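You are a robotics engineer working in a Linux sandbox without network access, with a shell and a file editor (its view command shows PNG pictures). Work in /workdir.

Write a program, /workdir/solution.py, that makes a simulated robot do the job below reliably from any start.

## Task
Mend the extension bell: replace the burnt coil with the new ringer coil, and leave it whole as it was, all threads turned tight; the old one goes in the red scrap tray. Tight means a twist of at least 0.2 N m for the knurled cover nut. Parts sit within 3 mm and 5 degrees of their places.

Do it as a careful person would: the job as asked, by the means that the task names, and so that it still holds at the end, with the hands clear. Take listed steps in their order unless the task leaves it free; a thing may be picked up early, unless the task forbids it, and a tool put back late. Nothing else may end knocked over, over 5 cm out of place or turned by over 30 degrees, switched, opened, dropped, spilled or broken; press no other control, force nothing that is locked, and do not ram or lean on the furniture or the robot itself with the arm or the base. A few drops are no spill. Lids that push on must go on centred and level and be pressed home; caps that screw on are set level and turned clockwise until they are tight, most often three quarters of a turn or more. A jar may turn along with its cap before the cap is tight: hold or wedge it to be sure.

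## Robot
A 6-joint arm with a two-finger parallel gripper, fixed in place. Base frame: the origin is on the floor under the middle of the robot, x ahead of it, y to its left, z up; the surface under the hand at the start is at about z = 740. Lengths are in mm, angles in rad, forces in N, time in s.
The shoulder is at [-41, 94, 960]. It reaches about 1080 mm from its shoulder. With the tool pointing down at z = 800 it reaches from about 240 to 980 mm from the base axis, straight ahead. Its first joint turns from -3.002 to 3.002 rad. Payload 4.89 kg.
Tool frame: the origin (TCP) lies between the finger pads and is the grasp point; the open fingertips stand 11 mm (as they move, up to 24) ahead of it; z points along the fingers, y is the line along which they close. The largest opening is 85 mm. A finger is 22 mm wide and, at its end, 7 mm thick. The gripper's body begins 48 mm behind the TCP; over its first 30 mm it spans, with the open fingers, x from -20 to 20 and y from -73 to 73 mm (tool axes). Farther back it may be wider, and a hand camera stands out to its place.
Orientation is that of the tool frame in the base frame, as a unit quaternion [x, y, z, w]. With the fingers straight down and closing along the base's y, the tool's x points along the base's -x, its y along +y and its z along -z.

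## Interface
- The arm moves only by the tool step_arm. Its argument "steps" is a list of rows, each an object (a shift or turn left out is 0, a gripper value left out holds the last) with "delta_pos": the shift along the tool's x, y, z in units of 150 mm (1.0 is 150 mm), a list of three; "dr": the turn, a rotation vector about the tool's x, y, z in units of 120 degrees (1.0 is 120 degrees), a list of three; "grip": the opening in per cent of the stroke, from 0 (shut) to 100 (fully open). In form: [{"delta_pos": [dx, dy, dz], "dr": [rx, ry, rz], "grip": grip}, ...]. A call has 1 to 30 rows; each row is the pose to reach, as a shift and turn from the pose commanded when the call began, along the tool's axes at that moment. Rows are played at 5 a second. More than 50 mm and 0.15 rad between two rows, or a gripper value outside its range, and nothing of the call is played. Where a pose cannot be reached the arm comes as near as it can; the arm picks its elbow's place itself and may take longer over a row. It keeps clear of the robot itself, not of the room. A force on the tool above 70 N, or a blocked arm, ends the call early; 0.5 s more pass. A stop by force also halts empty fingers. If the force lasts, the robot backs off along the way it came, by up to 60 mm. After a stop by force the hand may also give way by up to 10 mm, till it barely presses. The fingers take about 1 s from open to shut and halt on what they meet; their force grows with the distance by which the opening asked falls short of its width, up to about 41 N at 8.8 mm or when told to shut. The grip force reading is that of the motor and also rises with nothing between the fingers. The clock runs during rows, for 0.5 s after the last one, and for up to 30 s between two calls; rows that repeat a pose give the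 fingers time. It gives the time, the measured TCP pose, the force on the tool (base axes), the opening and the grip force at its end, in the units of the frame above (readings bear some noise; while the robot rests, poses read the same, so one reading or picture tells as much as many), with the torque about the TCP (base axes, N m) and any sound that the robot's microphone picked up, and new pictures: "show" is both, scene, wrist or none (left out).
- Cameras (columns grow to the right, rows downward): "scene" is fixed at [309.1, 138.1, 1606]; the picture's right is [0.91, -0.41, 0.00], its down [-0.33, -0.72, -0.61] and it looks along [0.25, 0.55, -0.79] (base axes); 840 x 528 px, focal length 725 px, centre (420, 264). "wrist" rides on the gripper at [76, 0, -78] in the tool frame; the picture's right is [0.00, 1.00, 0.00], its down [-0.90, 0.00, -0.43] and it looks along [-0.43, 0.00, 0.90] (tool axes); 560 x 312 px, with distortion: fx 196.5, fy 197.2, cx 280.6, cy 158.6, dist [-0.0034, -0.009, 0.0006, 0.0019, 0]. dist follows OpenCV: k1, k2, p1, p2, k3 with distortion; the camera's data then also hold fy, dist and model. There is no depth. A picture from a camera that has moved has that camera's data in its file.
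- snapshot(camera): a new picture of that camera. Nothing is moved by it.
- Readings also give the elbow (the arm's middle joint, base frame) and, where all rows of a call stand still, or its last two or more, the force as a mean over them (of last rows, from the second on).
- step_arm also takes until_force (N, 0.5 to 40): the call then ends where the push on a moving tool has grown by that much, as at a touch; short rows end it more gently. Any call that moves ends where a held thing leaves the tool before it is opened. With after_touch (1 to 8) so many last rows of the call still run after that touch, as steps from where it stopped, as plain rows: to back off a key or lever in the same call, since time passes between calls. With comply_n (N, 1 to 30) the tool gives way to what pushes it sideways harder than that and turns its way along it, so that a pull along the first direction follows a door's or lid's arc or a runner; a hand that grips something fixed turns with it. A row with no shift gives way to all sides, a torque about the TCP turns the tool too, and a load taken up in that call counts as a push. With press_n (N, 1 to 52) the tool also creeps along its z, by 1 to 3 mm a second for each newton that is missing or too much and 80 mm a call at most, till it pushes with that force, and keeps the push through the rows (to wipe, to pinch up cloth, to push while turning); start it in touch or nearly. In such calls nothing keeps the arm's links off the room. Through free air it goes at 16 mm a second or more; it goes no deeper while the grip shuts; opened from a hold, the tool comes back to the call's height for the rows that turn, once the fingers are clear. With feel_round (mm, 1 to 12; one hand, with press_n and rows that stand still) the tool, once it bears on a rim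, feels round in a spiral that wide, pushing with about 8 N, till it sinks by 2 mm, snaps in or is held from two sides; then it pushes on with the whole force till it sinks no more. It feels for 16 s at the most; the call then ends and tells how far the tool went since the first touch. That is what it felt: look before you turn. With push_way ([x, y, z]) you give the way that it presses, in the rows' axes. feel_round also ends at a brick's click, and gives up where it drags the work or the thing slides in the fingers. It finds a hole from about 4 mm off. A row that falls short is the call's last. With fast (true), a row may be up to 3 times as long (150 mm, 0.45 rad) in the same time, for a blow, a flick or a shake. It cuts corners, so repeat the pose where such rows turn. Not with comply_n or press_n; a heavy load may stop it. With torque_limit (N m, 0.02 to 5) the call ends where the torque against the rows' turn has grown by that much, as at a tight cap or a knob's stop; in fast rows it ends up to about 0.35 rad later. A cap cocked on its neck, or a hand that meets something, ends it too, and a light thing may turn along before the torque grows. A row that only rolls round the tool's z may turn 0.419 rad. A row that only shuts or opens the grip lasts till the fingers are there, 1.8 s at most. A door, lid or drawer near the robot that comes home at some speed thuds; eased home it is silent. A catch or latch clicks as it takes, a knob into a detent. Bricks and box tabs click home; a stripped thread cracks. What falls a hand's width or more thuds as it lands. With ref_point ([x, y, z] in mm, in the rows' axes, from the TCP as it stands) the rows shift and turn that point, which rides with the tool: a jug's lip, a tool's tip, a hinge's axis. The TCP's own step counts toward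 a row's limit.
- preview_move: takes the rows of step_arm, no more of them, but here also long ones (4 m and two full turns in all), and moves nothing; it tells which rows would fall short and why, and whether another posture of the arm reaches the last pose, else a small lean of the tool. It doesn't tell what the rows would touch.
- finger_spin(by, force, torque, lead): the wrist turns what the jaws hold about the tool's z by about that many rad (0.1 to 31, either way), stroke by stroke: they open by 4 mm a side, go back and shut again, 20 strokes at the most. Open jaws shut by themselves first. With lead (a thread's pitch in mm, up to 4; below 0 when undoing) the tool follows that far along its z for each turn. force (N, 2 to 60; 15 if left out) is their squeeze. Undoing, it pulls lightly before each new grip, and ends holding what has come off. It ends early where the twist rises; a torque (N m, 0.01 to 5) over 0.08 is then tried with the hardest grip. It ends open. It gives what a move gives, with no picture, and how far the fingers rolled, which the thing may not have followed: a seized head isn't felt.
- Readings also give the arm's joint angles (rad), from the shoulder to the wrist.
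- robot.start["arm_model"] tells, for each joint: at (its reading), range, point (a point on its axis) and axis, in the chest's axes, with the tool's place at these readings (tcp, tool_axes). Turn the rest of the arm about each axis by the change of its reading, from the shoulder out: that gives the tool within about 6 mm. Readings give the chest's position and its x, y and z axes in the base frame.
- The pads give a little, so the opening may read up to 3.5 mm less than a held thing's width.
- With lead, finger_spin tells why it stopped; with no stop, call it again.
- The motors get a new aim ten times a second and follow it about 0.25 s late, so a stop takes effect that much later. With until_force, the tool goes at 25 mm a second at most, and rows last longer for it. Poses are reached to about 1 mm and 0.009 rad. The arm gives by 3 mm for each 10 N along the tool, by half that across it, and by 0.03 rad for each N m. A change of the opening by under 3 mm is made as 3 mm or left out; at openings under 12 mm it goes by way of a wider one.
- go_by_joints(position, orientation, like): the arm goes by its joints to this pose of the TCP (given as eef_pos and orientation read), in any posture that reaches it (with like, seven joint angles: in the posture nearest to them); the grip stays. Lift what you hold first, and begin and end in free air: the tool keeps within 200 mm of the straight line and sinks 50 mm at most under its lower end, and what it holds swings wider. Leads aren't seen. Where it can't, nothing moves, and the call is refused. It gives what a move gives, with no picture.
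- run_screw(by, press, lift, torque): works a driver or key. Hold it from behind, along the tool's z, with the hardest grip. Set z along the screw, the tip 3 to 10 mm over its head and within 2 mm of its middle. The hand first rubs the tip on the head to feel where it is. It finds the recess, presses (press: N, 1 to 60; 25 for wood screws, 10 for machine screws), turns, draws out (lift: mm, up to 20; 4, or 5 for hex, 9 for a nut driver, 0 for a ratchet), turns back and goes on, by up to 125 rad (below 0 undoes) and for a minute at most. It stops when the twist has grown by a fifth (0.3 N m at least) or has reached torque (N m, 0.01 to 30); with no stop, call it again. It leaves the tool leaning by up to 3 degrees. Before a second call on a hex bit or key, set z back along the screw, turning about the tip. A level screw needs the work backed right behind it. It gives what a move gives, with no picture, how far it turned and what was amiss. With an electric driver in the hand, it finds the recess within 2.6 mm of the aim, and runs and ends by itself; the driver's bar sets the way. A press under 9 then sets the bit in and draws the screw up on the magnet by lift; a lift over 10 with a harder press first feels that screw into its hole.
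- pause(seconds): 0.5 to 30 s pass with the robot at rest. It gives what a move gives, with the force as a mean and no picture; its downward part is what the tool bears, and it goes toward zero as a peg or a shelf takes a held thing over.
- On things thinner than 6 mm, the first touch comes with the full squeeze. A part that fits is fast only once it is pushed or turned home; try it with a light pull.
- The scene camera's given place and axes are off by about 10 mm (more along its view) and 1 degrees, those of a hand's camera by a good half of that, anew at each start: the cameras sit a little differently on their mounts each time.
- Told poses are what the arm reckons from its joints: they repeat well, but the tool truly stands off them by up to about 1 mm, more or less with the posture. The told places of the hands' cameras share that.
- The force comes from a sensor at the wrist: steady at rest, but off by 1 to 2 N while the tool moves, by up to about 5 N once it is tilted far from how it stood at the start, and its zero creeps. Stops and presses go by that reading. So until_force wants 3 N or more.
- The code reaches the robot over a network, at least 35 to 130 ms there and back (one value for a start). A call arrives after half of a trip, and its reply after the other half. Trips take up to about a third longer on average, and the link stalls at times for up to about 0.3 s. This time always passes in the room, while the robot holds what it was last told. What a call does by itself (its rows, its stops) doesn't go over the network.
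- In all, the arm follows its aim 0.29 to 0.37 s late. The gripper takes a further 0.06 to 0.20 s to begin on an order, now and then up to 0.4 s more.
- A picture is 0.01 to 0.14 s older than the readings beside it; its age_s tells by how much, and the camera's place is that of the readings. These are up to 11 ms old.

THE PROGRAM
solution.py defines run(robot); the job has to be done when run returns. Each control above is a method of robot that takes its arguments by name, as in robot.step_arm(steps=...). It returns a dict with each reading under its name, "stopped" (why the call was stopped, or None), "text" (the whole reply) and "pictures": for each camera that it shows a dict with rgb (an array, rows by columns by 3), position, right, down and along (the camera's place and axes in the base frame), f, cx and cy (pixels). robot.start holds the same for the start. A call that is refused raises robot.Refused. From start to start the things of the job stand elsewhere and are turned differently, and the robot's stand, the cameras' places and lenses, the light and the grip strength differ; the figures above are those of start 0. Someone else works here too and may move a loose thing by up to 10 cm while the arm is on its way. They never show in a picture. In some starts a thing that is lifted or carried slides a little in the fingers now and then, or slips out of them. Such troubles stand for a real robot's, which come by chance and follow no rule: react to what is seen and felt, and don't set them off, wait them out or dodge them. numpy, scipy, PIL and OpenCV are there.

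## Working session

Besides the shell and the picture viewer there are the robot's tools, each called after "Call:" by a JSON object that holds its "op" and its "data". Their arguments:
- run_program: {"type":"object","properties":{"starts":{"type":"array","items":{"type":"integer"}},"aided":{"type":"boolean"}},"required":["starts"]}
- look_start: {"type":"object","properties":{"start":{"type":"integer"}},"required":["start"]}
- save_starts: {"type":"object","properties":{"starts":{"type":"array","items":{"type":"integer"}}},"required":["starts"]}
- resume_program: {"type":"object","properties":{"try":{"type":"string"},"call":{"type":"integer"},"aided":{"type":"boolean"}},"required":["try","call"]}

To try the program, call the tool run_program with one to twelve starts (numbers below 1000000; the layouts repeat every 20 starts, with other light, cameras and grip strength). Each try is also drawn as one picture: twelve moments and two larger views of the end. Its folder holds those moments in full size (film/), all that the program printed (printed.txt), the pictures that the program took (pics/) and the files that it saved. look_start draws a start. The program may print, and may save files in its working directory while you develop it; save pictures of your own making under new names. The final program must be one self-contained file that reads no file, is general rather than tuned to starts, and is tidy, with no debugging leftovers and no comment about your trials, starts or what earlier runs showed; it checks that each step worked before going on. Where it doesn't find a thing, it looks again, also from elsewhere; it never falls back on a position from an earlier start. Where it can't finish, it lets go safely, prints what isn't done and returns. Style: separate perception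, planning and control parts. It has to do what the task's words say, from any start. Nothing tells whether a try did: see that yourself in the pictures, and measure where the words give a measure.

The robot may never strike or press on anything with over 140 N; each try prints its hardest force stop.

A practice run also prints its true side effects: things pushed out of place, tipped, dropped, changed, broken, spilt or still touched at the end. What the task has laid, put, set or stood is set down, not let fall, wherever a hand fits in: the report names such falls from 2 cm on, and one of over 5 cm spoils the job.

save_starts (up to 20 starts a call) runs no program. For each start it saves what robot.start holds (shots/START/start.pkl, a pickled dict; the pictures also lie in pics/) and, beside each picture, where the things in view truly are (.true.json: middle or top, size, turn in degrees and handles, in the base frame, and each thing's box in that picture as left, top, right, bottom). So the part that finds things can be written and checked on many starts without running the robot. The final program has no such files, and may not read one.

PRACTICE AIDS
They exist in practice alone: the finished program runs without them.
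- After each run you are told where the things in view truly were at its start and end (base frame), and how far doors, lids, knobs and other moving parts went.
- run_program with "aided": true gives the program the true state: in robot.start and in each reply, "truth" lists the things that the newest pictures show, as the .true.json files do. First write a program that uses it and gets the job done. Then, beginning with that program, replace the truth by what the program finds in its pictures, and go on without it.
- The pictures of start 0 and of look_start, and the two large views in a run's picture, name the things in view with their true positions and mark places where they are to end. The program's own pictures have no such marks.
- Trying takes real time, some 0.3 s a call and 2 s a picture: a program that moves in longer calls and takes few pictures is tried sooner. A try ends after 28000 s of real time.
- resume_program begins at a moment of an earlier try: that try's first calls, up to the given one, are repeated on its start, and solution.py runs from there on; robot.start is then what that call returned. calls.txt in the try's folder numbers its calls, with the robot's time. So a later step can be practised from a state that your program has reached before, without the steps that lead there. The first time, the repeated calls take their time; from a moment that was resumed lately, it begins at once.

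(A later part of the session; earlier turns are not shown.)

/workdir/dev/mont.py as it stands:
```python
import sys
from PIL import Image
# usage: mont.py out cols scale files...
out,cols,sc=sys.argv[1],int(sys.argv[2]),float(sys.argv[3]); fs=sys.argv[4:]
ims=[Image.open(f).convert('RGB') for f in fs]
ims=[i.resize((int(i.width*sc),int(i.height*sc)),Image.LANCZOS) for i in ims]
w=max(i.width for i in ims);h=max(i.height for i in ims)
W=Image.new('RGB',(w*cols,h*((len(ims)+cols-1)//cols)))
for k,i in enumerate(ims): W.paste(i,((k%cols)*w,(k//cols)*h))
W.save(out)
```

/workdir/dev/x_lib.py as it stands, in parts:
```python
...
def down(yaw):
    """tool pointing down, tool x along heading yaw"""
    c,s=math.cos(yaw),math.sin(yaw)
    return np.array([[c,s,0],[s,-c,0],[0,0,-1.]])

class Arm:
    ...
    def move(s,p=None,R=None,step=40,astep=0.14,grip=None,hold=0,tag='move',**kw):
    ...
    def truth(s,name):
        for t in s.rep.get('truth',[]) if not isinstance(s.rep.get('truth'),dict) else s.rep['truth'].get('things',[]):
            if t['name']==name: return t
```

Call:
{"op": "resume_program", "data": {"try": "002_start2", "call": 8, "aided": true}}

```text
start 2: the program ran to its end; ended at 251 s after 14 calls; force stops 0; side effects: bell nut is still touched; picture: runs/003_start2/film.png
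truly, at the start (base frame, mm): bell base middle [488.0, 512.0, 777.0], turned -89.0 degrees; ringer coil middle [504.0, 668.0, 756.0], turned 22.0 degrees; coil cover middle [447.0, 512.0, 777.0], turned -89.0 degrees; knurled cover nut middle [447.0, 512.0, 810.0], turned -89.0 degrees; red scrap tray top [635.0, 335.0, 744.0], turned -93.0 degrees; scrap tray middle [635.0, 335.0, 752.0], turned -93.0 degrees
truly, at the end (base frame, mm): bell base middle [488.0, 512.0, 777.0], turned -89.0 degrees; ringer coil middle [504.0, 668.0, 756.0], turned 22.0 degrees; coil cover middle [447.0, 512.0, 777.0], turned -89.0 degrees; knurled cover nut middle [447.0, 512.0, 851.0], turned -174.0 degrees; scrap tray middle [635.0, 335.0, 752.0], turned -93.0 degrees; bell leaflet middle [830.0, 669.0, 873.0], turned -75.0 degrees
512.0, 833.2] cmd=[447.6 512.  833.2] yaw=-90.7 F=[0.0, -0.1, -0.7] T=[0.01, -0.03, 0.01] w=38.8 g=0.1 j6=-0.862 stop=None
0]]
fingers rolled: -6.283
strokes: 4
move: t=189.5 p=[447.6, 512.0, 833.2] cmd=[447.6 512.  833.2] yaw=-90.7 F=[0.0, -0.4, -0.4] T=[0.05, -0.02, 0.0] w=38.8 g=0.1 j6=-0.862 stop=None
{'name': 'knurled cover nut', 'centre': [447.0, 512.0, 815.0], 'size': [26.0, 26.0, 16.0], 'yaw': -93.0, 'tilt': 0, 'foot_top_z': [807.0, 823.0]}
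spin: t=227.9 p=[447.5, 511.3, 834.5] cmd=[447.5 511.3 834.5] yaw=-91.1 F=[0.1, -0.3, -0.7] T=[0.03, 0.02, 0.02] w=38.8 g=0.0 j6=-0.85 stop=None
0]]
fingers rolled: -6.283
strokes: 4
move: t=228.9 p=[447.5, 511.3, 834.5] cmd=[447.5 511.3 834.5] yaw=-91.1 F=[0.3, -0.2, -0.7] T=[0.02, 0.04, 0.03] w=38.8 g=0.0 j6=-0.85 stop=None
{'name': 'knurled cover nut', 'centre': [447.0, 512.0, 816.0], 'size': [26.0, 26.0, 16.0], 'yaw': -93.0, 'tilt': 0, 'foot_top_z': [808.0, 824.0]}
spin: t=248.9 p=[447.7, 511.1, 840.5] cmd=[447.7 511.1 840.5] yaw=8.5 F=[0.1, -0.5, -1.1] T=[0.06, 0.0, -0.01] w=26.0 g=45.8 j6=-2.588 stop=it has come off its thread and is still held
0]]
fingers rolled: -4.887
strokes: 3
stopped: it has come off its thread and is still held
move: t=249.8 p=[447.7, 511.1, 840.4] cmd=[447.7 511.1 840.5] yaw=8.5 F=[0.5, -0.3, -1.1] T=[0.03, 0.06, -0.01] w=26.0 g=45.3 j6=-2.588 stop=None
{'name': 'knurled cover nut', 'centre': [447.0, 511.0, 821.0], 'size': [26.0, 26.0, 16.0], 'yaw': -174.0, 'tilt': 3, 'foot_top_z': [812.0, 830.0]}
move: t=251.2 p=[447.9, 511.2, 871.0] cmd=[447.7 511.1 870.5] yaw=8.5 F=[0.4, -0.7, -1.0] T=[0.08, 0.05, 0.0] w=26.0 g=45.3 j6=-2.588 stop=None
[{'name': 'bell base', 'centre': [488.0, 512.0, 777.0], 'size': [180.0, 160.0, 74.0], 'yaw': -89.0, 'tilt': 0, 'foot_top_z': [740.0, 814.0]}, {'name': 'ringer coil', 'centre': [504.0, 668.0, 756.0], 'size': [28.0, 28.0, 32.0], 'yaw': 22.0, 'tilt': 0, 'foot_top_z': [740.0, 772.0]}, {'name': 'coil cover', 'centre': [447.0, 512.0, 777.0], 'size': [102.0, 50.0, 49.0], 'yaw': -89.0, 'tilt': 0, 'foot_top_z': [753.0, 802.0]}, {'name': 'knurled cover nut', 'centre': [447.0, 512.0, 851.0], 'size': [26.0, 26.0, 16.0], 'yaw': -174.0, 'tilt': 3, 'foot_top_z': [842.0, 860.0]}, {'name': 'scrap tray', 'centre': [635.0, 335.0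, 752.0], 'size': [120.0, 100.0, 25.0], 'yaw': -93.0, 'tilt': 0, 'foot_top_z': [740.0, 765.0]}, {'name': 'bell leaflet', 'centre': [830.0, 669.0, 873.0], 'size': [420.0, 193.0, 265.0], 'yaw': -75.0, 'tilt': 0, 'foot_top_z': [740.0, 1005.0]}]
```

```bash
cd /workdir; cut -c1-200 runs/003_start2/printed.txt | grep -v '^0]]'; cat runs/003_start2/calls.txt; ls runs/003_start2/pics; python3 dev/mont.py /tmp/a.png 2 1.5 $(ls runs/003_start2/pics/*wrist.png | tail -4)
```

```text
move: t=38.9 p=[447.1, 511.9, 828.0] cmd=[447.  512.  827.9] yaw=-89.5 F=[0.1, 0.0, 0.0] T=[-0.02, 0.01, 0.0] w=38.4 g=0.0 j6=-0.867 stop=None
spin: t=75.3 p=[447.1, 512.2, 829.4] cmd=[447.1 512.2 829.4] yaw=-90.0 F=[0.0, 0.1, 0.3] T=[-0.03, -0.03, 0.0] w=38.4 g=0.0 j6=-0.859 stop=None
fingers rolled: -6.283
strokes: 4
move: t=76.2 p=[447.1, 512.2, 829.4] cmd=[447.1 512.2 829.4] yaw=-90.0 F=[-0.1, -0.1, -0.1] T=[-0.01, -0.04, 0.0] w=38.4 g=0.0 j6=-0.859 stop=None
{'name': 'knurled cover nut', 'centre': [447.0, 512.0, 812.0], 'size': [26.0, 26.0, 16.0], 'yaw': -90.0, 'tilt': 0, 'foot_top_z': [804.0, 820.0]}
spin: t=113.1 p=[447.2, 511.6, 830.8] cmd=[447.2 511.6 830.8] yaw=-90.3 F=[0.1, 0.0, -0.4] T=[-0.02, 0.02, 0.0] w=38.4 g=0.0 j6=-0.857 stop=None
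fingers rolled: -6.283
strokes: 4
move: t=114.0 p=[447.2, 511.6, 830.9] cmd=[447.2 511.6 830.8] yaw=-90.3 F=[0.1, -0.3, -0.4] T=[0.02, 0.02, 0.0] w=38.4 g=0.0 j6=-0.857 stop=None
{'name': 'knurled cover nut', 'centre': [447.0, 512.0, 813.0], 'size': [26.0, 26.0, 16.0], 'yaw': -91.0, 'tilt': 0, 'foot_top_z': [805.0, 821.0]}
spin: t=150.2 p=[447.3, 512.1, 831.9] cmd=[447.3 512.1 831.9] yaw=-90.3 F=[0.4, 0.0, 0.0] T=[0.01, 0.07, 0.01] w=38.8 g=0.0 j6=-0.86 stop=None
fingers rolled: -6.283
strokes: 4
move: t=151.2 p=[447.3, 512.1, 831.9] cmd=[447.3 512.1 831.9] yaw=-90.3 F=[0.1, -0.3, -0.2] T=[0.04, 0.03, 0.02] w=38.8 g=0.1 j6=-0.86 stop=None
{'name': 'knurled cover nut', 'centre': [447.0, 512.0, 814.0], 'size': [26.0, 26.0, 16.0], 'yaw': -91.0, 'tilt': 0, 'foot_top_z': [806.0, 822.0]}
spin: t=188.6 p=[447.6, 512.0, 833.2] cmd=[447.6 512.  833.2] yaw=-90.7 F=[0.0, -0.1, -0.7] T=[0.01, -0.03, 0.01] w=38.8 g=0.1 j6=-0.862 stop=None
fingers rolled: -6.283
strokes: 4
move: t=189.5 p=[447.6, 512.0, 833.2] cmd=[447.6 512.  833.2] yaw=-90.7 F=[0.0, -0.4, -0.4] T=[0.05, -0.02, 0.0] w=38.8 g=0.1 j6=-0.862 stop=None
{'name': 'knurled cover nut', 'centre': [447.0, 512.0, 815.0], 'size': [26.0, 26.0, 16.0], 'yaw': -93.0, 'tilt': 0, 'foot_top_z': [807.0, 823.0]}
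spin: t=227.9 p=[447.5, 511.3, 834.5] cmd=[447.5 511.3 834.5] yaw=-91.1 F=[0.1, -0.3, -0.7] T=[0.03, 0.02, 0.02] w=38.8 g=0.0 j6=-0.85 stop=None
fingers rolled: -6.283
strokes: 4
move: t=228.9 p=[447.5, 511.3, 834.5] cmd=[447.5 511.3 834.5] yaw=-91.1 F=[0.3, -0.2, -0.7] T=[0.02, 0.04, 0.03] w=38.8 g=0.0 j6=-0.85 stop=None
{'name': 'knurled cover nut', 'centre': [447.0, 512.0, 816.0], 'size': [26.0, 26.0, 16.0], 'yaw': -93.0, 'tilt': 0, 'foot_top_z': [808.0, 824.0]}
spin: t=248.9 p=[447.7, 511.1, 840.5] cmd=[447.7 511.1 840.5] yaw=8.5 F=[0.1, -0.5, -1.1] T=[0.06, 0.0, -0.01] w=26.0 g=45.8 j6=-2.588 stop=it has come off its thread and is still held
fingers rolled: -4.887
strokes: 3
stopped: it has come off its thread and is still held
move: t=249.8 p=[447.7, 511.1, 840.4] cmd=[447.7 511.1 840.5] yaw=8.5 F=[0.5, -0.3, -1.1] T=[0.03, 0.06, -0.01] w=26.0 g=45.3 j6=-2.588 stop=None
{'name': 'knurled cover nut', 'centre': [447.0, 511.0, 821.0], 'size': [26.0, 26.0, 16.0], 'yaw': -174.0, 'tilt': 3, 'foot_top_z': [812.0, 830.0]}
move: t=251.2 p=[447.9, 511.2, 871.0] cmd=[447.7 511.1 870.5] yaw=8.5 F=[0.4, -0.7, -1.0] T=[0.08, 0.05, 0.0] w=26.0 g=45.3 j6=-2.588 stop=None
[{'name': 'bell base', 'centre': [488.0, 512.0, 777.0], 'size': [180.0, 160.0, 74.0], 'yaw': -89.0, 'tilt': 0, 'foot_top_z': [740.0, 814.0]}, {'name': 'ringer coil', 'centre': [504.0, 668.0, 756.0], '
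1 1.7 s step_arm
2 3.3 s step_arm
3 6.7 s step_arm
4 7.8 s step_arm
5 9.2 s step_arm
6 11.0 s step_arm
7 37.0 s finger_spin
8 37.9 s step_arm
9 38.9 s step_arm
10 75.3 s finger_spin
11 76.2 s step_arm
12 113.1 s finger_spin
13 114.0 s step_arm
14 150.2 s finger_spin
15 151.2 s step_arm
16 188.6 s finger_spin
17 189.5 s step_arm
18 227.9 s finger_spin
19 228.9 s step_arm
20 248.9 s finger_spin
21 249.8 s step_arm
22 251.2 s step_arm
011_scene.json
011_scene.png
011_wrist.json
011_wrist.png
015_wrist.json
015_wrist.png
018_wrist.json
018_wrist.png
021_wrist.json
021_wrist.png
024_wrist.json
024_wrist.png
027_wrist.json
027_wrist.png
030_wrist.json
030_wrist.png
031_scene.json
031_scene.png
031_wrist.json
031_wrist.png
```

View /tmp/a.png

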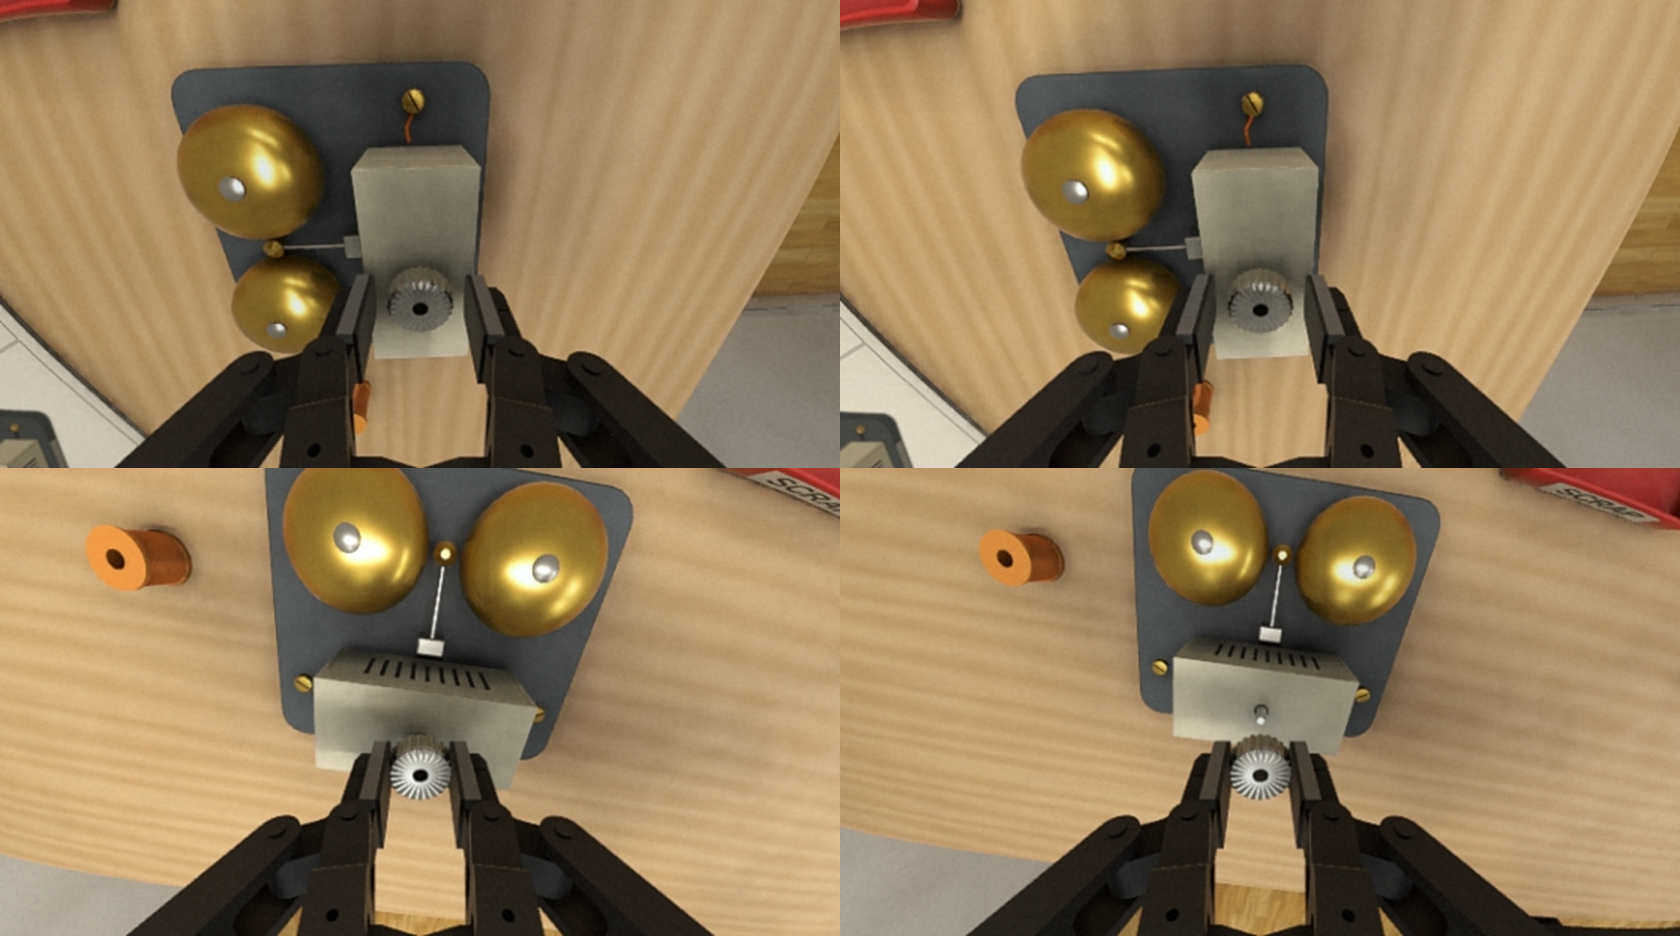

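```bash
cd /workdir/dev && cat > e3.py <<'EOF'
def run(robot):
    a=Arm(robot)
    yaw=math.radians(-89); H=down(yaw)
    a.move([380,380,880],H)
    a.move([380,380,772])
    a.move([380,380,758],step=3,until_force=4,show='wrist',tag='setnut'); print(a.rep['text'])
    a.move(grip=50); a.move([380,380,800],show='wrist'); print(a.truth('knurled cover nut'))
    a.move([380,380,880]); a.move([447.2,512,880],grip=85,show='wrist')
    a.move([447.2,512,830],show='wrist',hold=1)
    a.move([447.2,512,800],step=10,until_force=6,hold=1)
    a.move(grip=0,show='wrist')
    a.move([447.2,512,830],step=5,until_force=10,show='wrist')
    a.move([447.2,512,880],step=10,until_force=10,show='both'); print(a.rep['truth'])
    a.move([330,512,880]); a.move([330,512,795])
    a.move([330,512,780],step=3,until_force=5,show='wrist',tag='setcover')
    a.move(grip=85); a.move([330,512,880],show='wrist')
    a.move([447.2,512,880],show='both',hold=1); print(a.rep['truth'])
    a.move([447.2,512,845],show='wrist',hold=1)
    a.move([447.2,512,845],down(yaw-math.pi/2),show='wrist',hold=1)
    a.move([500,512,835],show='wrist',hold=1)
EOF
cat x_lib.py e3.py > ../solution.py
```

```text
(no output)
```

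Call:
{"op": "resume_program", "data": {"try": "003_start2", "call": 22, "aided": true}}

```text
start 2: the program ran to its end; ended at 286 s after 21 calls; force stops 0; side effects: none; picture: runs/004_start2/film.png
truly, at the start (base frame, mm): bell base middle [488.0, 512.0, 777.0], turned -89.0 degrees; ringer coil middle [504.0, 668.0, 756.0], turned 22.0 degrees; coil cover middle [447.0, 512.0, 777.0], turned -89.0 degrees; knurled cover nut middle [447.0, 512.0, 810.0], turned -89.0 degrees; red scrap tray top [635.0, 335.0, 744.0], turned -93.0 degrees; scrap tray middle [635.0, 335.0, 752.0], turned -93.0 degrees
truly, at the end (base frame, mm): bell base middle [445.0, 512.0, 777.0], turned -89.0 degrees; ringer coil middle [403.0, 538.0, 772.0], turned -89.0 degrees; ringer coil middle [504.0, 668.0, 756.0], turned 22.0 degrees; yoke bar middle [403.0, 511.0, 792.0], turned -89.0 degrees; coil cover middle [330.0, 513.0, 764.0], turned -89.0 degrees; knurled cover nut middle [334.0, 511.0, 797.0], turned -180.0 degrees; burnt coil middle [404.0, 484.0, 772.0], turned -89.0 degrees; red scrap tray top [635.0, 335.0, 744.0], turned -93.0 degrees; scrap tray middle [635.0, 335.0, 752.0], turned -93.0 degrees; bell leaflet middle [830.0, 669.0, 873.0], turned -75.0 degrees
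2] cmd=[330.1 512.8 787.2] yaw=-88.9 F=[0.4, 0.3, 0.5] T=[-0.03, 0.02, 0.03] w=49.9 g=45.5 j6=-0.737 stop=stopped in row 5: the force on the tool changed by as much as was asked; the commanded pose now lies on the row's line, as far along as the tool got
move: t=277.3 p=[330.1, 512.8, 787.2] cmd=[330.1 512.8 787.2] yaw=-88.9 F=[0.2, 0.1, 0.3] T=[-0.04, 0.02, 0.04] w=71.9 g=0.0 j6=-0.737 stop=None
move: t=278.6 p=[330.3, 511.3, 880.6] cmd=[330. 512. 880.] yaw=-88.9 F=[0.0, -0.2, -0.3] T=[0.02, -0.02, -0.01] w=71.9 g=0.0 j6=-0.738 stop=None
move: t=280.2 p=[447.5, 510.6, 880.1] cmd=[447.2 512.  880. ] yaw=-89.0 F=[0.3, 0.1, -0.4] T=[-0.05, 0.05, 0.02] w=71.9 g=0.2 j6=-0.878 stop=None
[{'name': 'bell base', 'centre': [445.0, 512.0, 777.0], 'size': [180.0, 160.0, 74.0], 'yaw': -89.0, 'tilt': 0, 'foot_top_z': [740.0, 814.0]}, {'name': 'ringer coil', 'centre': [403.0, 538.0, 772.0], 'size': [28.0, 28.0, 32.0], 'yaw': -89.0, 'tilt': 0, 'foot_top_z': [756.0, 788.0]}, {'name': 'ringer coil', 'centre': [504.0, 668.0, 756.0], 'size': [28.0, 28.0, 32.0], 'yaw': 22.0, 'tilt': 0, 'foot_top_z': [740.0, 772.0]}, {'name': 'yoke bar', 'centre': [403.0, 511.0, 792.0], 'size': [80.0, 18.0, 9.0], 'yaw': -89.0, 'tilt': 0, 'foot_top_z': [788.0, 797.0]}, {'name': 'coil cover', 'centre': [330.0, 513.0, 764.0], 'size': [102.0, 50.0, 49.0], 'yaw': -89.0, 'tilt': 0, 'foot_top_z': [740.0, 789.0]}, {'name': 'knurled cover nut', 'centre': [334.0, 511.0, 797.0], 'size': [26.0, 26.0, 16.0], 'yaw': -180.0, 'tilt': 0, 'foot_top_z': [789.0, 805.0]}, {'name': 'burnt coil', 'centre': [404.0, 484.0, 772.0], 'size': [28.0, 28.0, 32.0], 'yaw': -89.0, 'tilt': 0, 'foot_top_z': [756.0, 788.0]}, {'name': 'red scrap tray', 'top': [635.0, 335.0, 744.0], 'size': [108.0, 88.0], 'yaw': -93.0}, {'name': 'scrap tray', 'centre':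 [635.0, 335.0, 752.0], 'size': [120.0, 100.0, 25.0], 'yaw': -93.0, 'tilt': 0, 'foot_top_z': [740.0, 765.0]}, {'name': 'bell leaflet', 'centre': [830.0, 669.0, 873.0], 'size': [420.0, 193.0, 265.0], 'yaw': -75.0, 'tilt': 0, 'foot_top_z': [740.0, 1005.0]}]
move: t=281.4 p=[447.4, 510.9, 844.9] cmd=[447.2 512.  845. ] yaw=-88.9 F=[0.1, 0.1, 0.2] T=[-0.03, 0.01, 0.03] w=71.9 g=0.1 j6=-0.878 stop=None
move: t=284.8 p=[447.4, 510.8, 845.0] cmd=[447.2 512.  845. ] yaw=-179.1 F=[-0.1, -0.1, 0.4] T=[0.01, -0.01, 0.03] w=71.9 g=0.1 j6=0.696 stop=None
move: t=286.1 p=[499.8, 511.0, 834.7] cmd=[500. 512. 835.] yaw=-179.1 F=[-0.1, -0.1, 0.1] T=[-0.01, -0.03, 0.02] w=71.9 g=0.1 j6=0.644 stop=None
```

```bash
cd /workdir; cut -c1-330 runs/004_start2/printed.txt | grep -v '^0]]'; python3 dev/mont.py /tmp/a.png 3 1 $(ls runs/004_start2/pics/*wrist.png)
```

```text
move: t=254.5 p=[380.3, 379.9, 880.2] cmd=[380. 380. 880.] yaw=-89.0 F=[0.8, 0.0, -0.7] T=[-0.01, 0.12, 0.01] w=0.0 g=37.2 j6=-0.99 stop=None
move: t=255.8 p=[380.5, 379.8, 772.6] cmd=[380. 380. 772.] yaw=-88.9 F=[0.5, -0.8, -0.1] T=[0.09, 0.07, 0.02] w=0.0 g=37.5 j6=-0.991 stop=None
setnut: t=257.6 p=[380.2, 379.6, 763.9] cmd=[380.2 379.6 763.9] yaw=-88.9 F=[0.2, -0.7, 1.1] T=[0.09, 0.01, 0.04] w=0.0 g=36.9 j6=-0.991 stop=stopped in row 5: the force on the tool changed by as much as was asked; the commanded pose now lies on the row's line, as far along as the tool got
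t: 257.6
eef_pos: [380.2, 379.6, 763.9]
orientation: [0.714, -0.7, 0.0, 0.001]
force: [0.2, -0.7, 1.1]
ft_torque: [0.09, 0.01, 0.04]
gripper_width: 0.0
grasp_force: 36.9
joint angles: [0.599, 0.44, 0.0, 2.173, 2.611, 1.573, -0.991]
elbow: [206.0, 107.9, 1344.0]
joints allow a turn about the tool's z of: [4.014, -1.92]
chest position: [-0.1, 0.0, 959.8]
chest axes: [[1.0, 0.0, 0.0], [0.0, 1.0, 0.0], [0.0, 0.0, 1.0]]
stopped in row 5: the force on the tool changed by as much as was asked; the commanded pose now lies on the row's line, as far along as the tool got
move: t=259.1 p=[379.9, 379.6, 764.1] cmd=[380.2 379.6 763.9] yaw=-88.9 F=[0.4, -0.4, 0.0] T=[0.04, 0.03, 0.03] w=43.1 g=0.0 j6=-0.991 stop=None
move: t=260.1 p=[379.7, 379.6, 799.8] cmd=[380. 380. 800.] yaw=-88.9 F=[0.3, -0.1, -0.4] T=[0.01, 0.05, -0.01] w=43.1 g=0.0 j6=-0.991 stop=None
{'name': 'knurled cover nut', 'centre': [447.0, 512.0, 816.0], 'size': [26.0, 26.0, 16.0], 'yaw': -178.0, 'tilt': 0, 'foot_top_z': [808.0, 824.0]}
move: t=261.2 p=[380.1, 380.1, 879.7] cmd=[380. 380. 880.] yaw=-88.9 F=[0.4, -0.5, -0.7] T=[0.06, 0.05, 0.03] w=43.1 g=0.1 j6=-0.991 stop=None
move: t=262.8 p=[447.2, 512.4, 880.0] cmd=[447.2 512.  880. ] yaw=-88.9 F=[-0.3, -0.3, -0.4] T=[0.03, -0.05, 0.01] w=71.9 g=0.1 j6=-0.874 stop=None
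move: t=264.1 p=[447.7, 512.4, 830.0] cmd=[447.2 512.  830. ] yaw=-88.9 F=[0.3, -0.6, 0.2] T=[0.06, 0.03, 0.01] w=71.9 g=0.0 j6=-0.876 stop=None
move: t=266.3 p=[447.2, 511.9, 799.9] cmd=[447.2 512.  800. ] yaw=-88.9 F=[0.3, 0.0, -0.1] T=[-0.01, 0.04, 0.01] w=71.9 g=0.0 j6=-0.876 stop=None
move: t=268.9 p=[447.3, 511.8, 800.0] cmd=[447.2 512.  800. ] yaw=-88.9 F=[0.4, -0.1, 0.1] T=[0.01, 0.04, 0.02] w=49.9 g=44.3 j6=-0.876 stop=None
move: t=270.2 p=[447.4, 512.2, 805.5] cmd=[447.4 512.2 805.5] yaw=-88.9 F=[0.3, -0.4, -1.7] T=[0.05, 0.05, 0.01] w=49.9 g=44.8 j6=-0.876 stop=stopped in row 4: the force on the tool changed by as much as was asked; the commanded pose now lies on the row's line, as far along as the tool got
move: t=271.3 p=[447.4, 512.2, 805.4] cmd=[447.4 512.2 805.4] yaw=-88.9 F=[-0.1, -0.2, -0.4] T=[0.03, -0.04, 0.01] w=49.9 g=45.3 j6=-0.876 stop=stopped in row 2: the force on the tool changed by as much as was asked; the commanded pose now lies on the row's line, as far along as the tool got
[{'name': 'bell base', 'centre': [488.0, 512.0, 777.0], 'size': [180.0, 160.0, 74.0], 'yaw': -89.0, 'tilt': 0, 'foot_top_z': [740.0, 814.0]}, {'name': 'ringer coil', 'centre': [504.0, 668.0, 756.0], 'size': [28.0, 28.0, 32.0], 'yaw': 22.0, 'tilt': 0, 'foot_top_z': [740.0, 772.0]}, {'name': 'coil cover', 'centre': [448.0, 512.0, 
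move: t=272.9 p=[329.8, 512.1, 881.0] cmd=[330. 512. 880.] yaw=-88.9 F=[0.3, 0.0, -1.5] T=[0.01, 0.04, 0.0] w=49.9 g=45.3 j6=-0.737 stop=None
move: t=274.2 p=[330.0, 512.4, 795.6] cmd=[330. 512. 795.] yaw=-88.9 F=[0.1, -0.4, -1.0] T=[0.05, 0.01, 0.02] w=49.9 g=45.1 j6=-0.737 stop=None
setcover: t=275.9 p=[330.1, 512.8, 787.2] cmd=[330.1 512.8 787.2] yaw=-88.9 F=[0.4, 0.3, 0.5] T=[-0.03, 0.02, 0.03] w=49.9 g=45.5 j6=-0.737 stop=stopped in row 5: the force on the tool changed by as much as was asked; the commanded pose now lies on the row's line, as far along as the tool got
move: t=277.3 p=[330.1, 512.8, 787.2] cmd=[330.1 512.8 787.2] yaw=-88.9 F=[0.2, 0.1, 0.3] T=[-0.04, 0.02, 0.04] w=71.9 g=0.0 j6=-0.737 stop=None
move: t=278.6 p=[330.3, 511.3, 880.6] cmd=[330. 512. 880.] yaw=-88.9 F=[0.0, -0.2, -0.3] T=[0.02, -0.02, -0.01] w=71.9 g=0.0 j6=-0.738 stop=None
move: t=280.2 p=[447.5, 510.6, 880.1] cmd=[447.2 512.  880. ] yaw=-89.0 F=[0.3, 0.1, -0.4] T=[-0.05, 0.05, 0.02] w=71.9 g=0.2 j6=-0.878 stop=None
[{'name': 'bell base', 'centre': [445.0, 512.0, 777.0], 'size': [180.0, 160.0, 74.0], 'yaw': -89.0, 'tilt': 0, 'foot_top_z': [740.0, 814.0]}, {'name': 'ringer coil', 'centre': [403.0, 538.0, 772.0], 'size': [28.0, 28.0, 32.0], 'yaw': -89.0, 'tilt': 0, 'foot_top_z': [756.0, 788.0]}, {'name': 'ringer coil', 'centre': [504.0, 668.0
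move: t=281.4 p=[447.4, 510.9, 844.9] cmd=[447.2 512.  845. ] yaw=-88.9 F=[0.1, 0.1, 0.2] T=[-0.03, 0.01, 0.03] w=71.9 g=0.1 j6=-0.878 stop=None
move: t=284.8 p=[447.4, 510.8, 845.0] cmd=[447.2 512.  845. ] yaw=-179.1 F=[-0.1, -0.1, 0.4] T=[0.01, -0.01, 0.03] w=71.9 g=0.1 j6=0.696 stop=None
move: t=286.1 p=[499.8, 511.0, 834.7] cmd=[500. 512. 835.] yaw=-179.1 F=[-0.1, -0.1, 0.1] T=[-0.01, -0.03, 0.02] w=71.9 g=0.1 j6=0.644 stop=None
```

View /tmp/a.png

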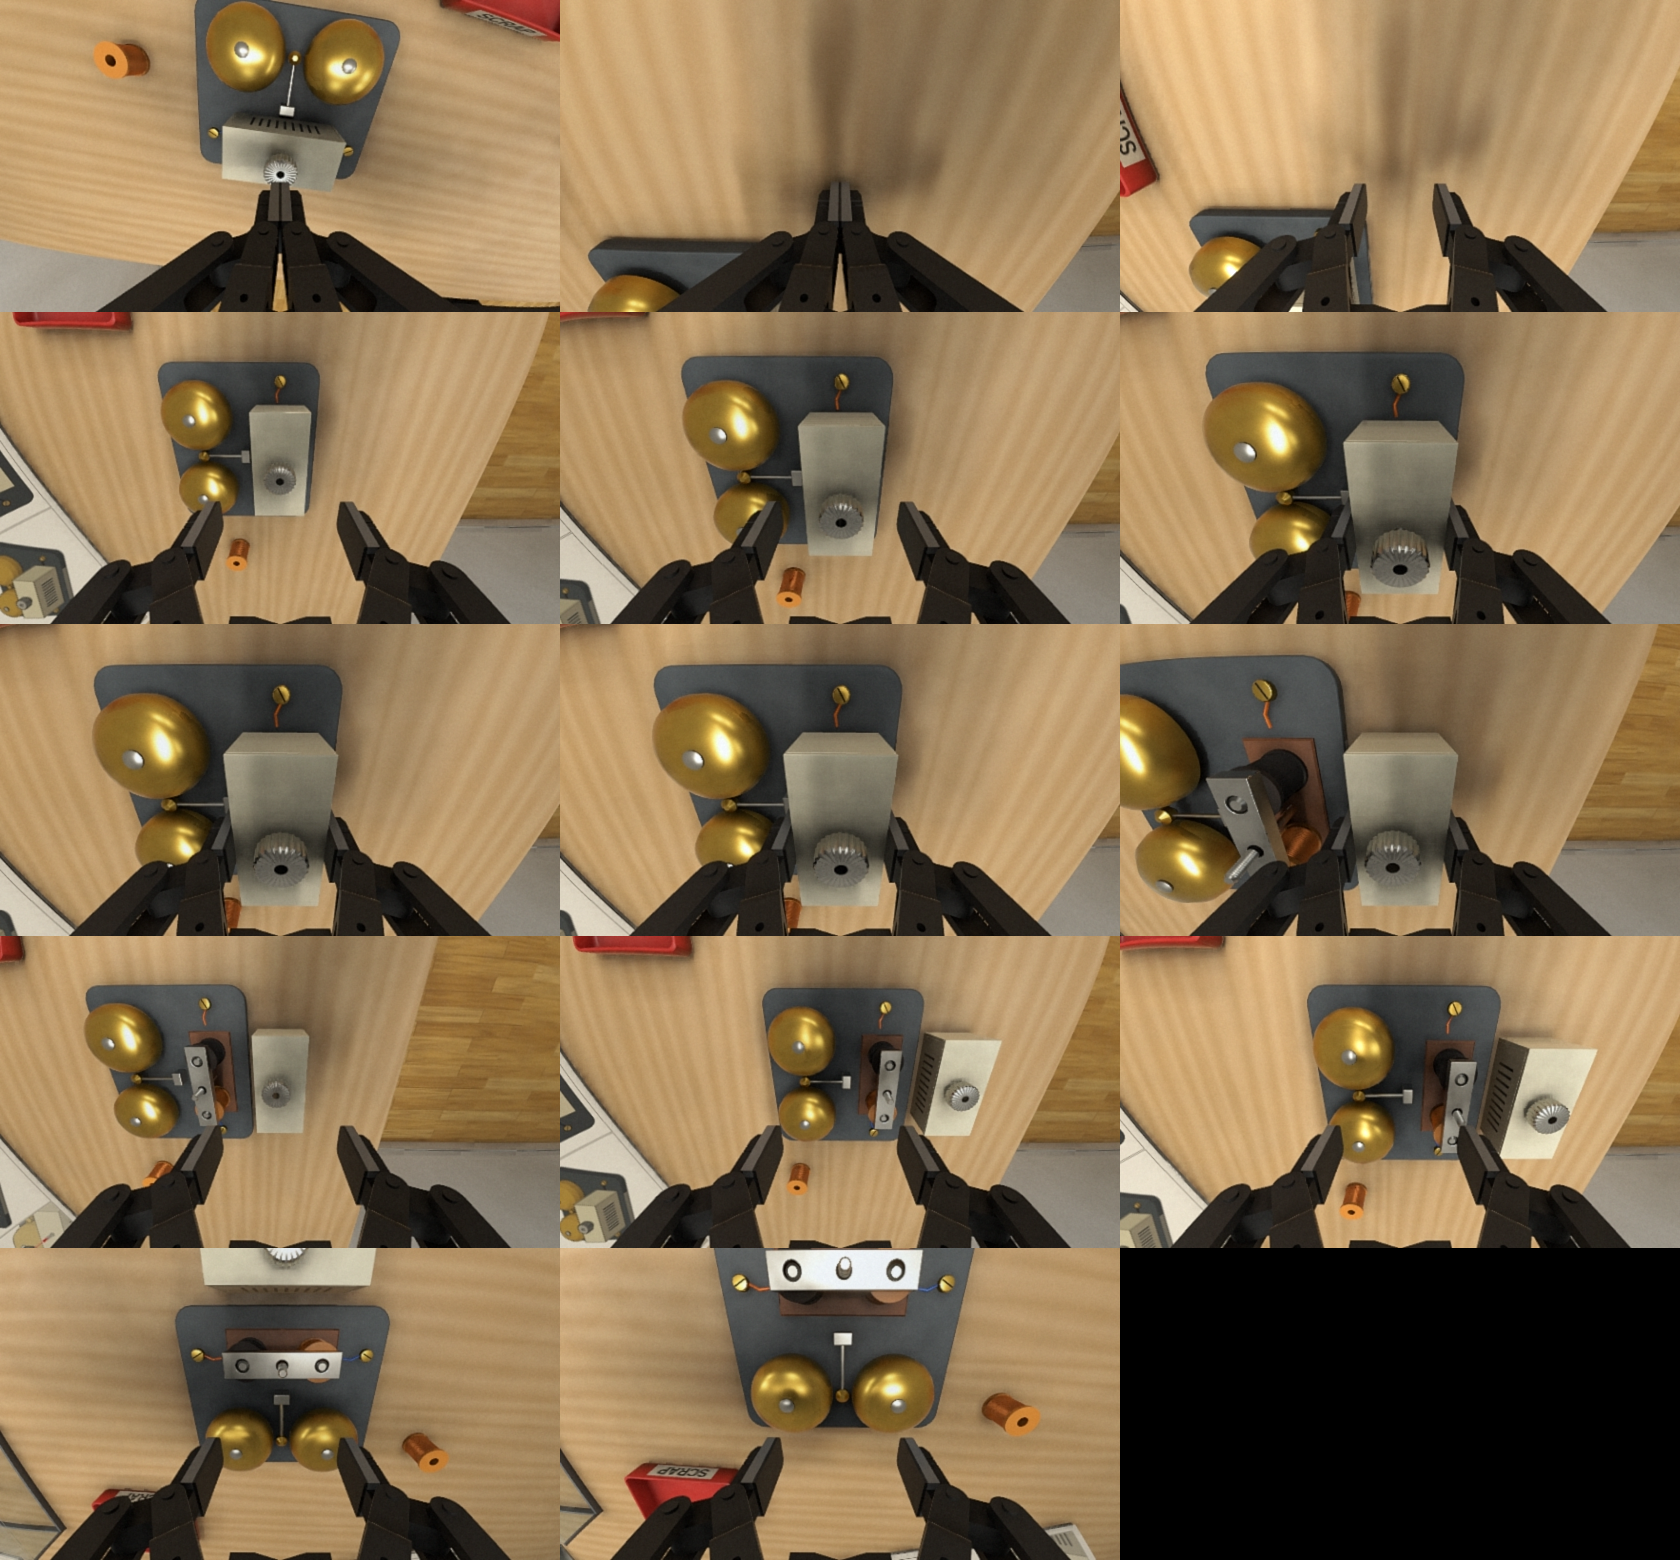

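```bash
cd /workdir; cat runs/004_start2/calls.txt | head -30; ls runs/004_start2/film runs/004_start2/pics; cat runs/004_start2/pics/0*_wrist.json | head -c 600
```

```text
1 1.7 s step_arm
2 3.3 s step_arm
3 6.7 s step_arm
4 7.8 s step_arm
5 9.2 s step_arm
6 11.0 s step_arm
7 37.0 s finger_spin
8 37.9 s step_arm
9 38.9 s step_arm
10 75.3 s finger_spin
11 76.2 s step_arm
12 113.1 s finger_spin
13 114.0 s step_arm
14 150.2 s finger_spin
15 151.2 s step_arm
16 188.6 s finger_spin
17 189.5 s step_arm
18 227.9 s finger_spin
19 228.9 s step_arm
20 248.9 s finger_spin
21 249.8 s step_arm
22 251.1 s step_arm
23 254.5 s step_arm
24 255.8 s step_arm
25 257.6 s step_arm
26 259.1 s step_arm
27 260.1 s step_arm
28 261.2 s step_arm
29 262.8 s step_arm
30 264.1 s step_arm
runs/004_start2/film:
00_37s.png
01_75s.png
02_113s.png
03_150s.png
04_189s.png
05_228s.png
06_249s.png
07_251s.png
08_266s.png
09_271s.png
10_280s.png
11_286s.png

runs/004_start2/pics:
033_scene.json
033_scene.png
033_wrist.json
033_wrist.png
036_wrist.json
036_wrist.png
038_wrist.json
038_wrist.png
040_wrist.json
040_wrist.png
041_wrist.json
041_wrist.png
044_wrist.json
044_wrist.png
045_wrist.json
045_wrist.png
046_scene.json
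046_scene.png
046_wrist.json
046_wrist.png
049_wrist.json
049_wrist.png
051_wrist.json
051_wrist.png
052_scene.json
052_scene.png
052_wrist.json
052_wrist.png
053_wrist.json
053_wrist.png
054_wrist.json
054_wrist.png
055_wrist.json
055_wrist.png
{"position": [525.8, 520.5, 950.3], "right": [0.1465, -0.989, -0.0207], "down": [-0.8826, -0.1402, 0.4489], "along": [-0.4469, -0.0475, -0.8933], "f": 196.5, "cx": 280.6, "cy": 158.6, "fy": 197.2, "dist": [-0.0034, -0.009, 0.0006, 0.0019, 0], "model": "radial", "age_s": 0.032}{"position": [381.7, 302.5, 844.3], "right": [-0.9998, -0.018, 0.0011], "down": [-0.0158, 0.9033, 0.4287], "along": [-0.0088, 0.4286, -0.9034], "f": 196.5, "cx": 280.6, "cy": 158.6, "fy": 197.2, "dist": [-0.0034, -0.009, 0.0006, 0.0019, 0], "model": "radial", "age_s": 0.044}{"position": [381.5, 302.4, 880.2], "right": [-0
```

View /workdir/runs/004_start2/film.png

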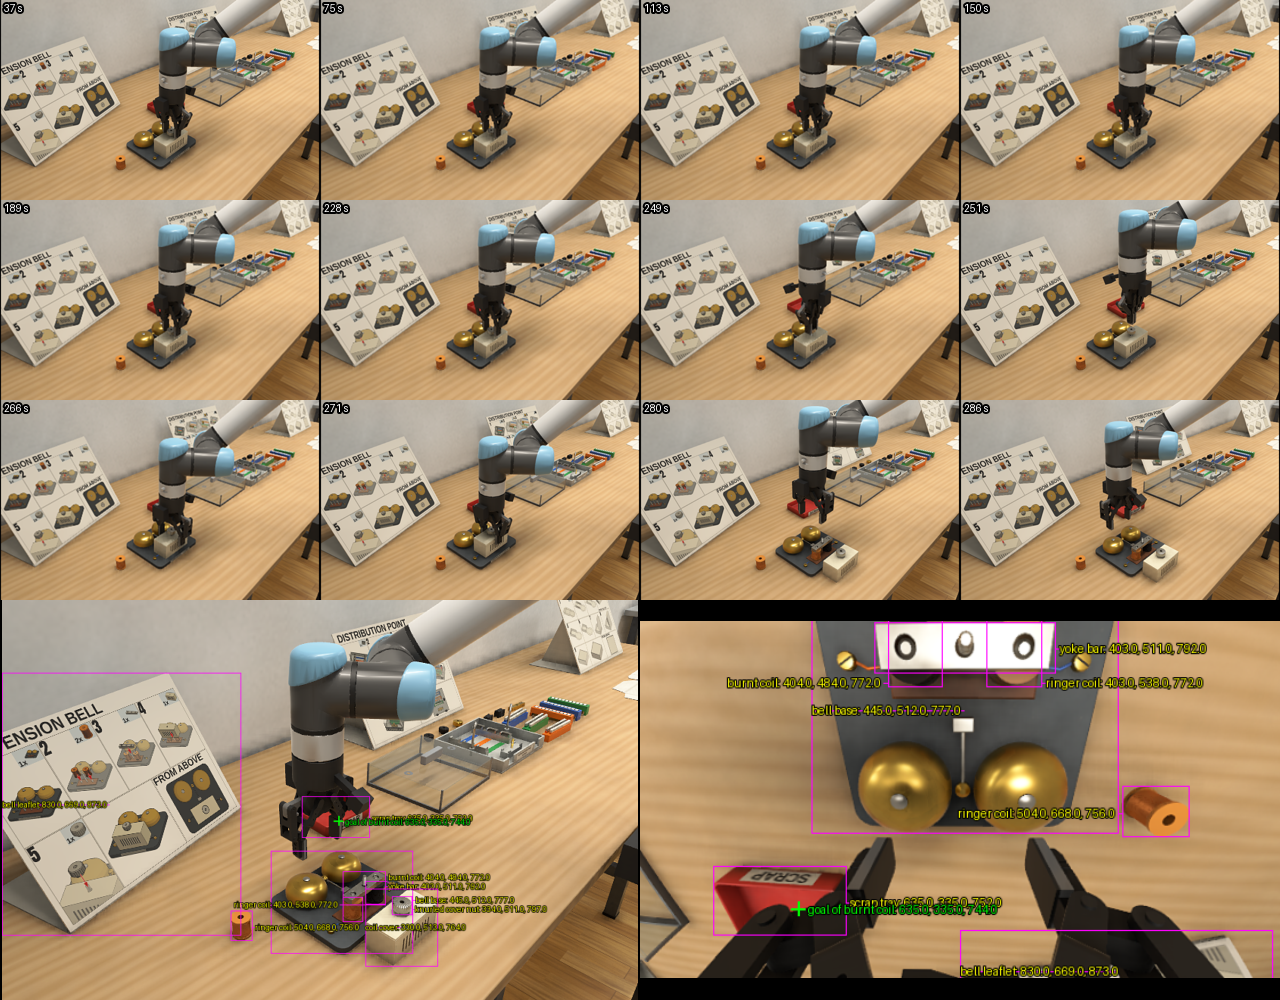

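```bash
cd /workdir; python3 -c "
import pickle,json,numpy as np
from scipy.spatial.transform import Rotation as Rot
from PIL import Image
np.set_printoptions(precision=4,suppress=True)
W=Image.new('RGB',(560*3,312*4))
for s in range(20):
    d=pickle.load(open(f'shots/{s}/start.pkl','rb'))
    R=Rot.from_quat(d['orientation']).as_matrix(); c=d['pictures']['wrist']
    Rc=R.T@np.array([c['right'],c['down'],c['along']]).T
    print(s,np.round(R.T@(c['position']-d['eef_pos']),1),np.round(Rot.from_matrix(Rc).as_euler('xyz',degrees=True),2),c['f'],c['fy'],c['cx'],c['cy'],c['dist'],d['gripper_width'])
    if s<12: W.paste(Image.fromarray(c['rgb']),((s%3)*560,(s//3)*312))
W.save('/tmp/a.png')
"
```

```text
0 [ 76.    0.2 -78.6] [-25.54   0.08  90.03] 196.5 197.2 280.6 158.6 [-0.0034 -0.009   0.0006  0.0019  0.    ] 85.3
1 [ 77.4   0.3 -80.3] [-25.41   0.08  89.99] 196.5 197.2 280.6 158.6 [-0.0034 -0.009   0.0006  0.0019  0.    ] 85.1
2 [ 76.7  -0.9 -80.4] [-25.47   0.01  90.02] 196.5 197.2 280.6 158.6 [-0.0034 -0.009   0.0006  0.0019  0.    ] 85.2
3 [ 76.1   0.  -80.2] [-25.43  -0.03  90.03] 196.5 197.2 280.6 158.6 [-0.0034 -0.009   0.0006  0.0019  0.    ] 85.2
4 [ 77.2  -0.2 -80.2] [-25.48  -0.07  89.94] 196.5 197.2 280.6 158.6 [-0.0034 -0.009   0.0006  0.0019  0.    ] 85.1
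5 [ 76.6  -0.4 -80.2] [-25.55  -0.05  89.98] 196.5 197.2 280.6 158.6 [-0.0034 -0.009   0.0006  0.0019  0.    ] 85.2
6 [ 76.8   0.5 -80.1] [-25.31  -0.05  90.1 ] 196.5 197.2 280.6 158.6 [-0.0034 -0.009   0.0006  0.0019  0.    ] 85.3
7 [ 77.1   0.4 -80. ] [-25.56  -0.07  89.94] 196.5 197.2 280.6 158.6 [-0.0034 -0.009   0.0006  0.0019  0.    ] 85.2
8 [ 76.7   0.2 -80. ] [-25.62  -0.01  89.94] 196.5 197.2 280.6 158.6 [-0.0034 -0.009   0.0006  0.0019  0.    ] 85.1
9 [ 76.7  -0.5 -80.4] [-25.49  -0.01  89.99] 196.5 197.2 280.6 158.6 [-0.0034 -0.009   0.0006  0.0019  0.    ] 85.2
10 [ 77.8   0.1 -80.3] [-25.56   0.08  90.  ] 196.5 197.2 280.6 158.6 [-0.0034 -0.009   0.0006  0.0019  0.    ] 85.3
11 [ 77.3   0.2 -80.3] [-25.51   0.06  89.97] 196.5 197.2 280.6 158.6 [-0.0034 -0.009   0.0006  0.0019  0.    ] 85.3
12 [ 77.4   0.4 -80.5] [-25.46   0.01  90.  ] 196.5 197.2 280.6 158.6 [-0.0034 -0.009   0.0006  0.0019  0.    ] 85.2
13 [ 76.9  -0.8 -80.7] [-25.48  -0.    90.01] 196.5 197.2 280.6 158.6 [-0.0034 -0.009   0.0006  0.0019  0.    ] 85.1
14 [ 76.7  -0.6 -80. ] [-25.48   0.08  90.01] 196.5 197.2 280.6 158.6 [-0.0034 -0.009   0.0006  0.0019  0.    ] 85.3
15 [ 76.7   0.8 -80.2] [-25.5   -0.01  89.99] 196.5 197.2 280.6 158.6 [-0.0034 -0.009   0.0006  0.0019  0.    ] 85.2
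16 [ 76.4  -0.1 -80.3] [-25.46   0.    90.04] 196.5 197.2 280.6 158.6 [-0.0034 -0.009   0.0006  0.0019  0.    ] 85.2
17 [ 76.4   0.7 -80.5] [-25.4   -0.03  90.04] 196.5 197.2 280.6 158.6 [-0.0034 -0.009   0.0006  0.0019  0.    ] 85.0
18 [ 76.6   0.4 -80. ] [-25.5   -0.    89.97] 196.5 197.2 280.6 158.6 [-0.0034 -0.009   0.0006  0.0019  0.    ] 85.1
19 [ 77.4  -0.6 -80.4] [-25.51   0.07  90.01] 196.5 197.2 280.6 158.6 [-0.0034 -0.009   0.0006  0.0019  0.    ] 85.3
```

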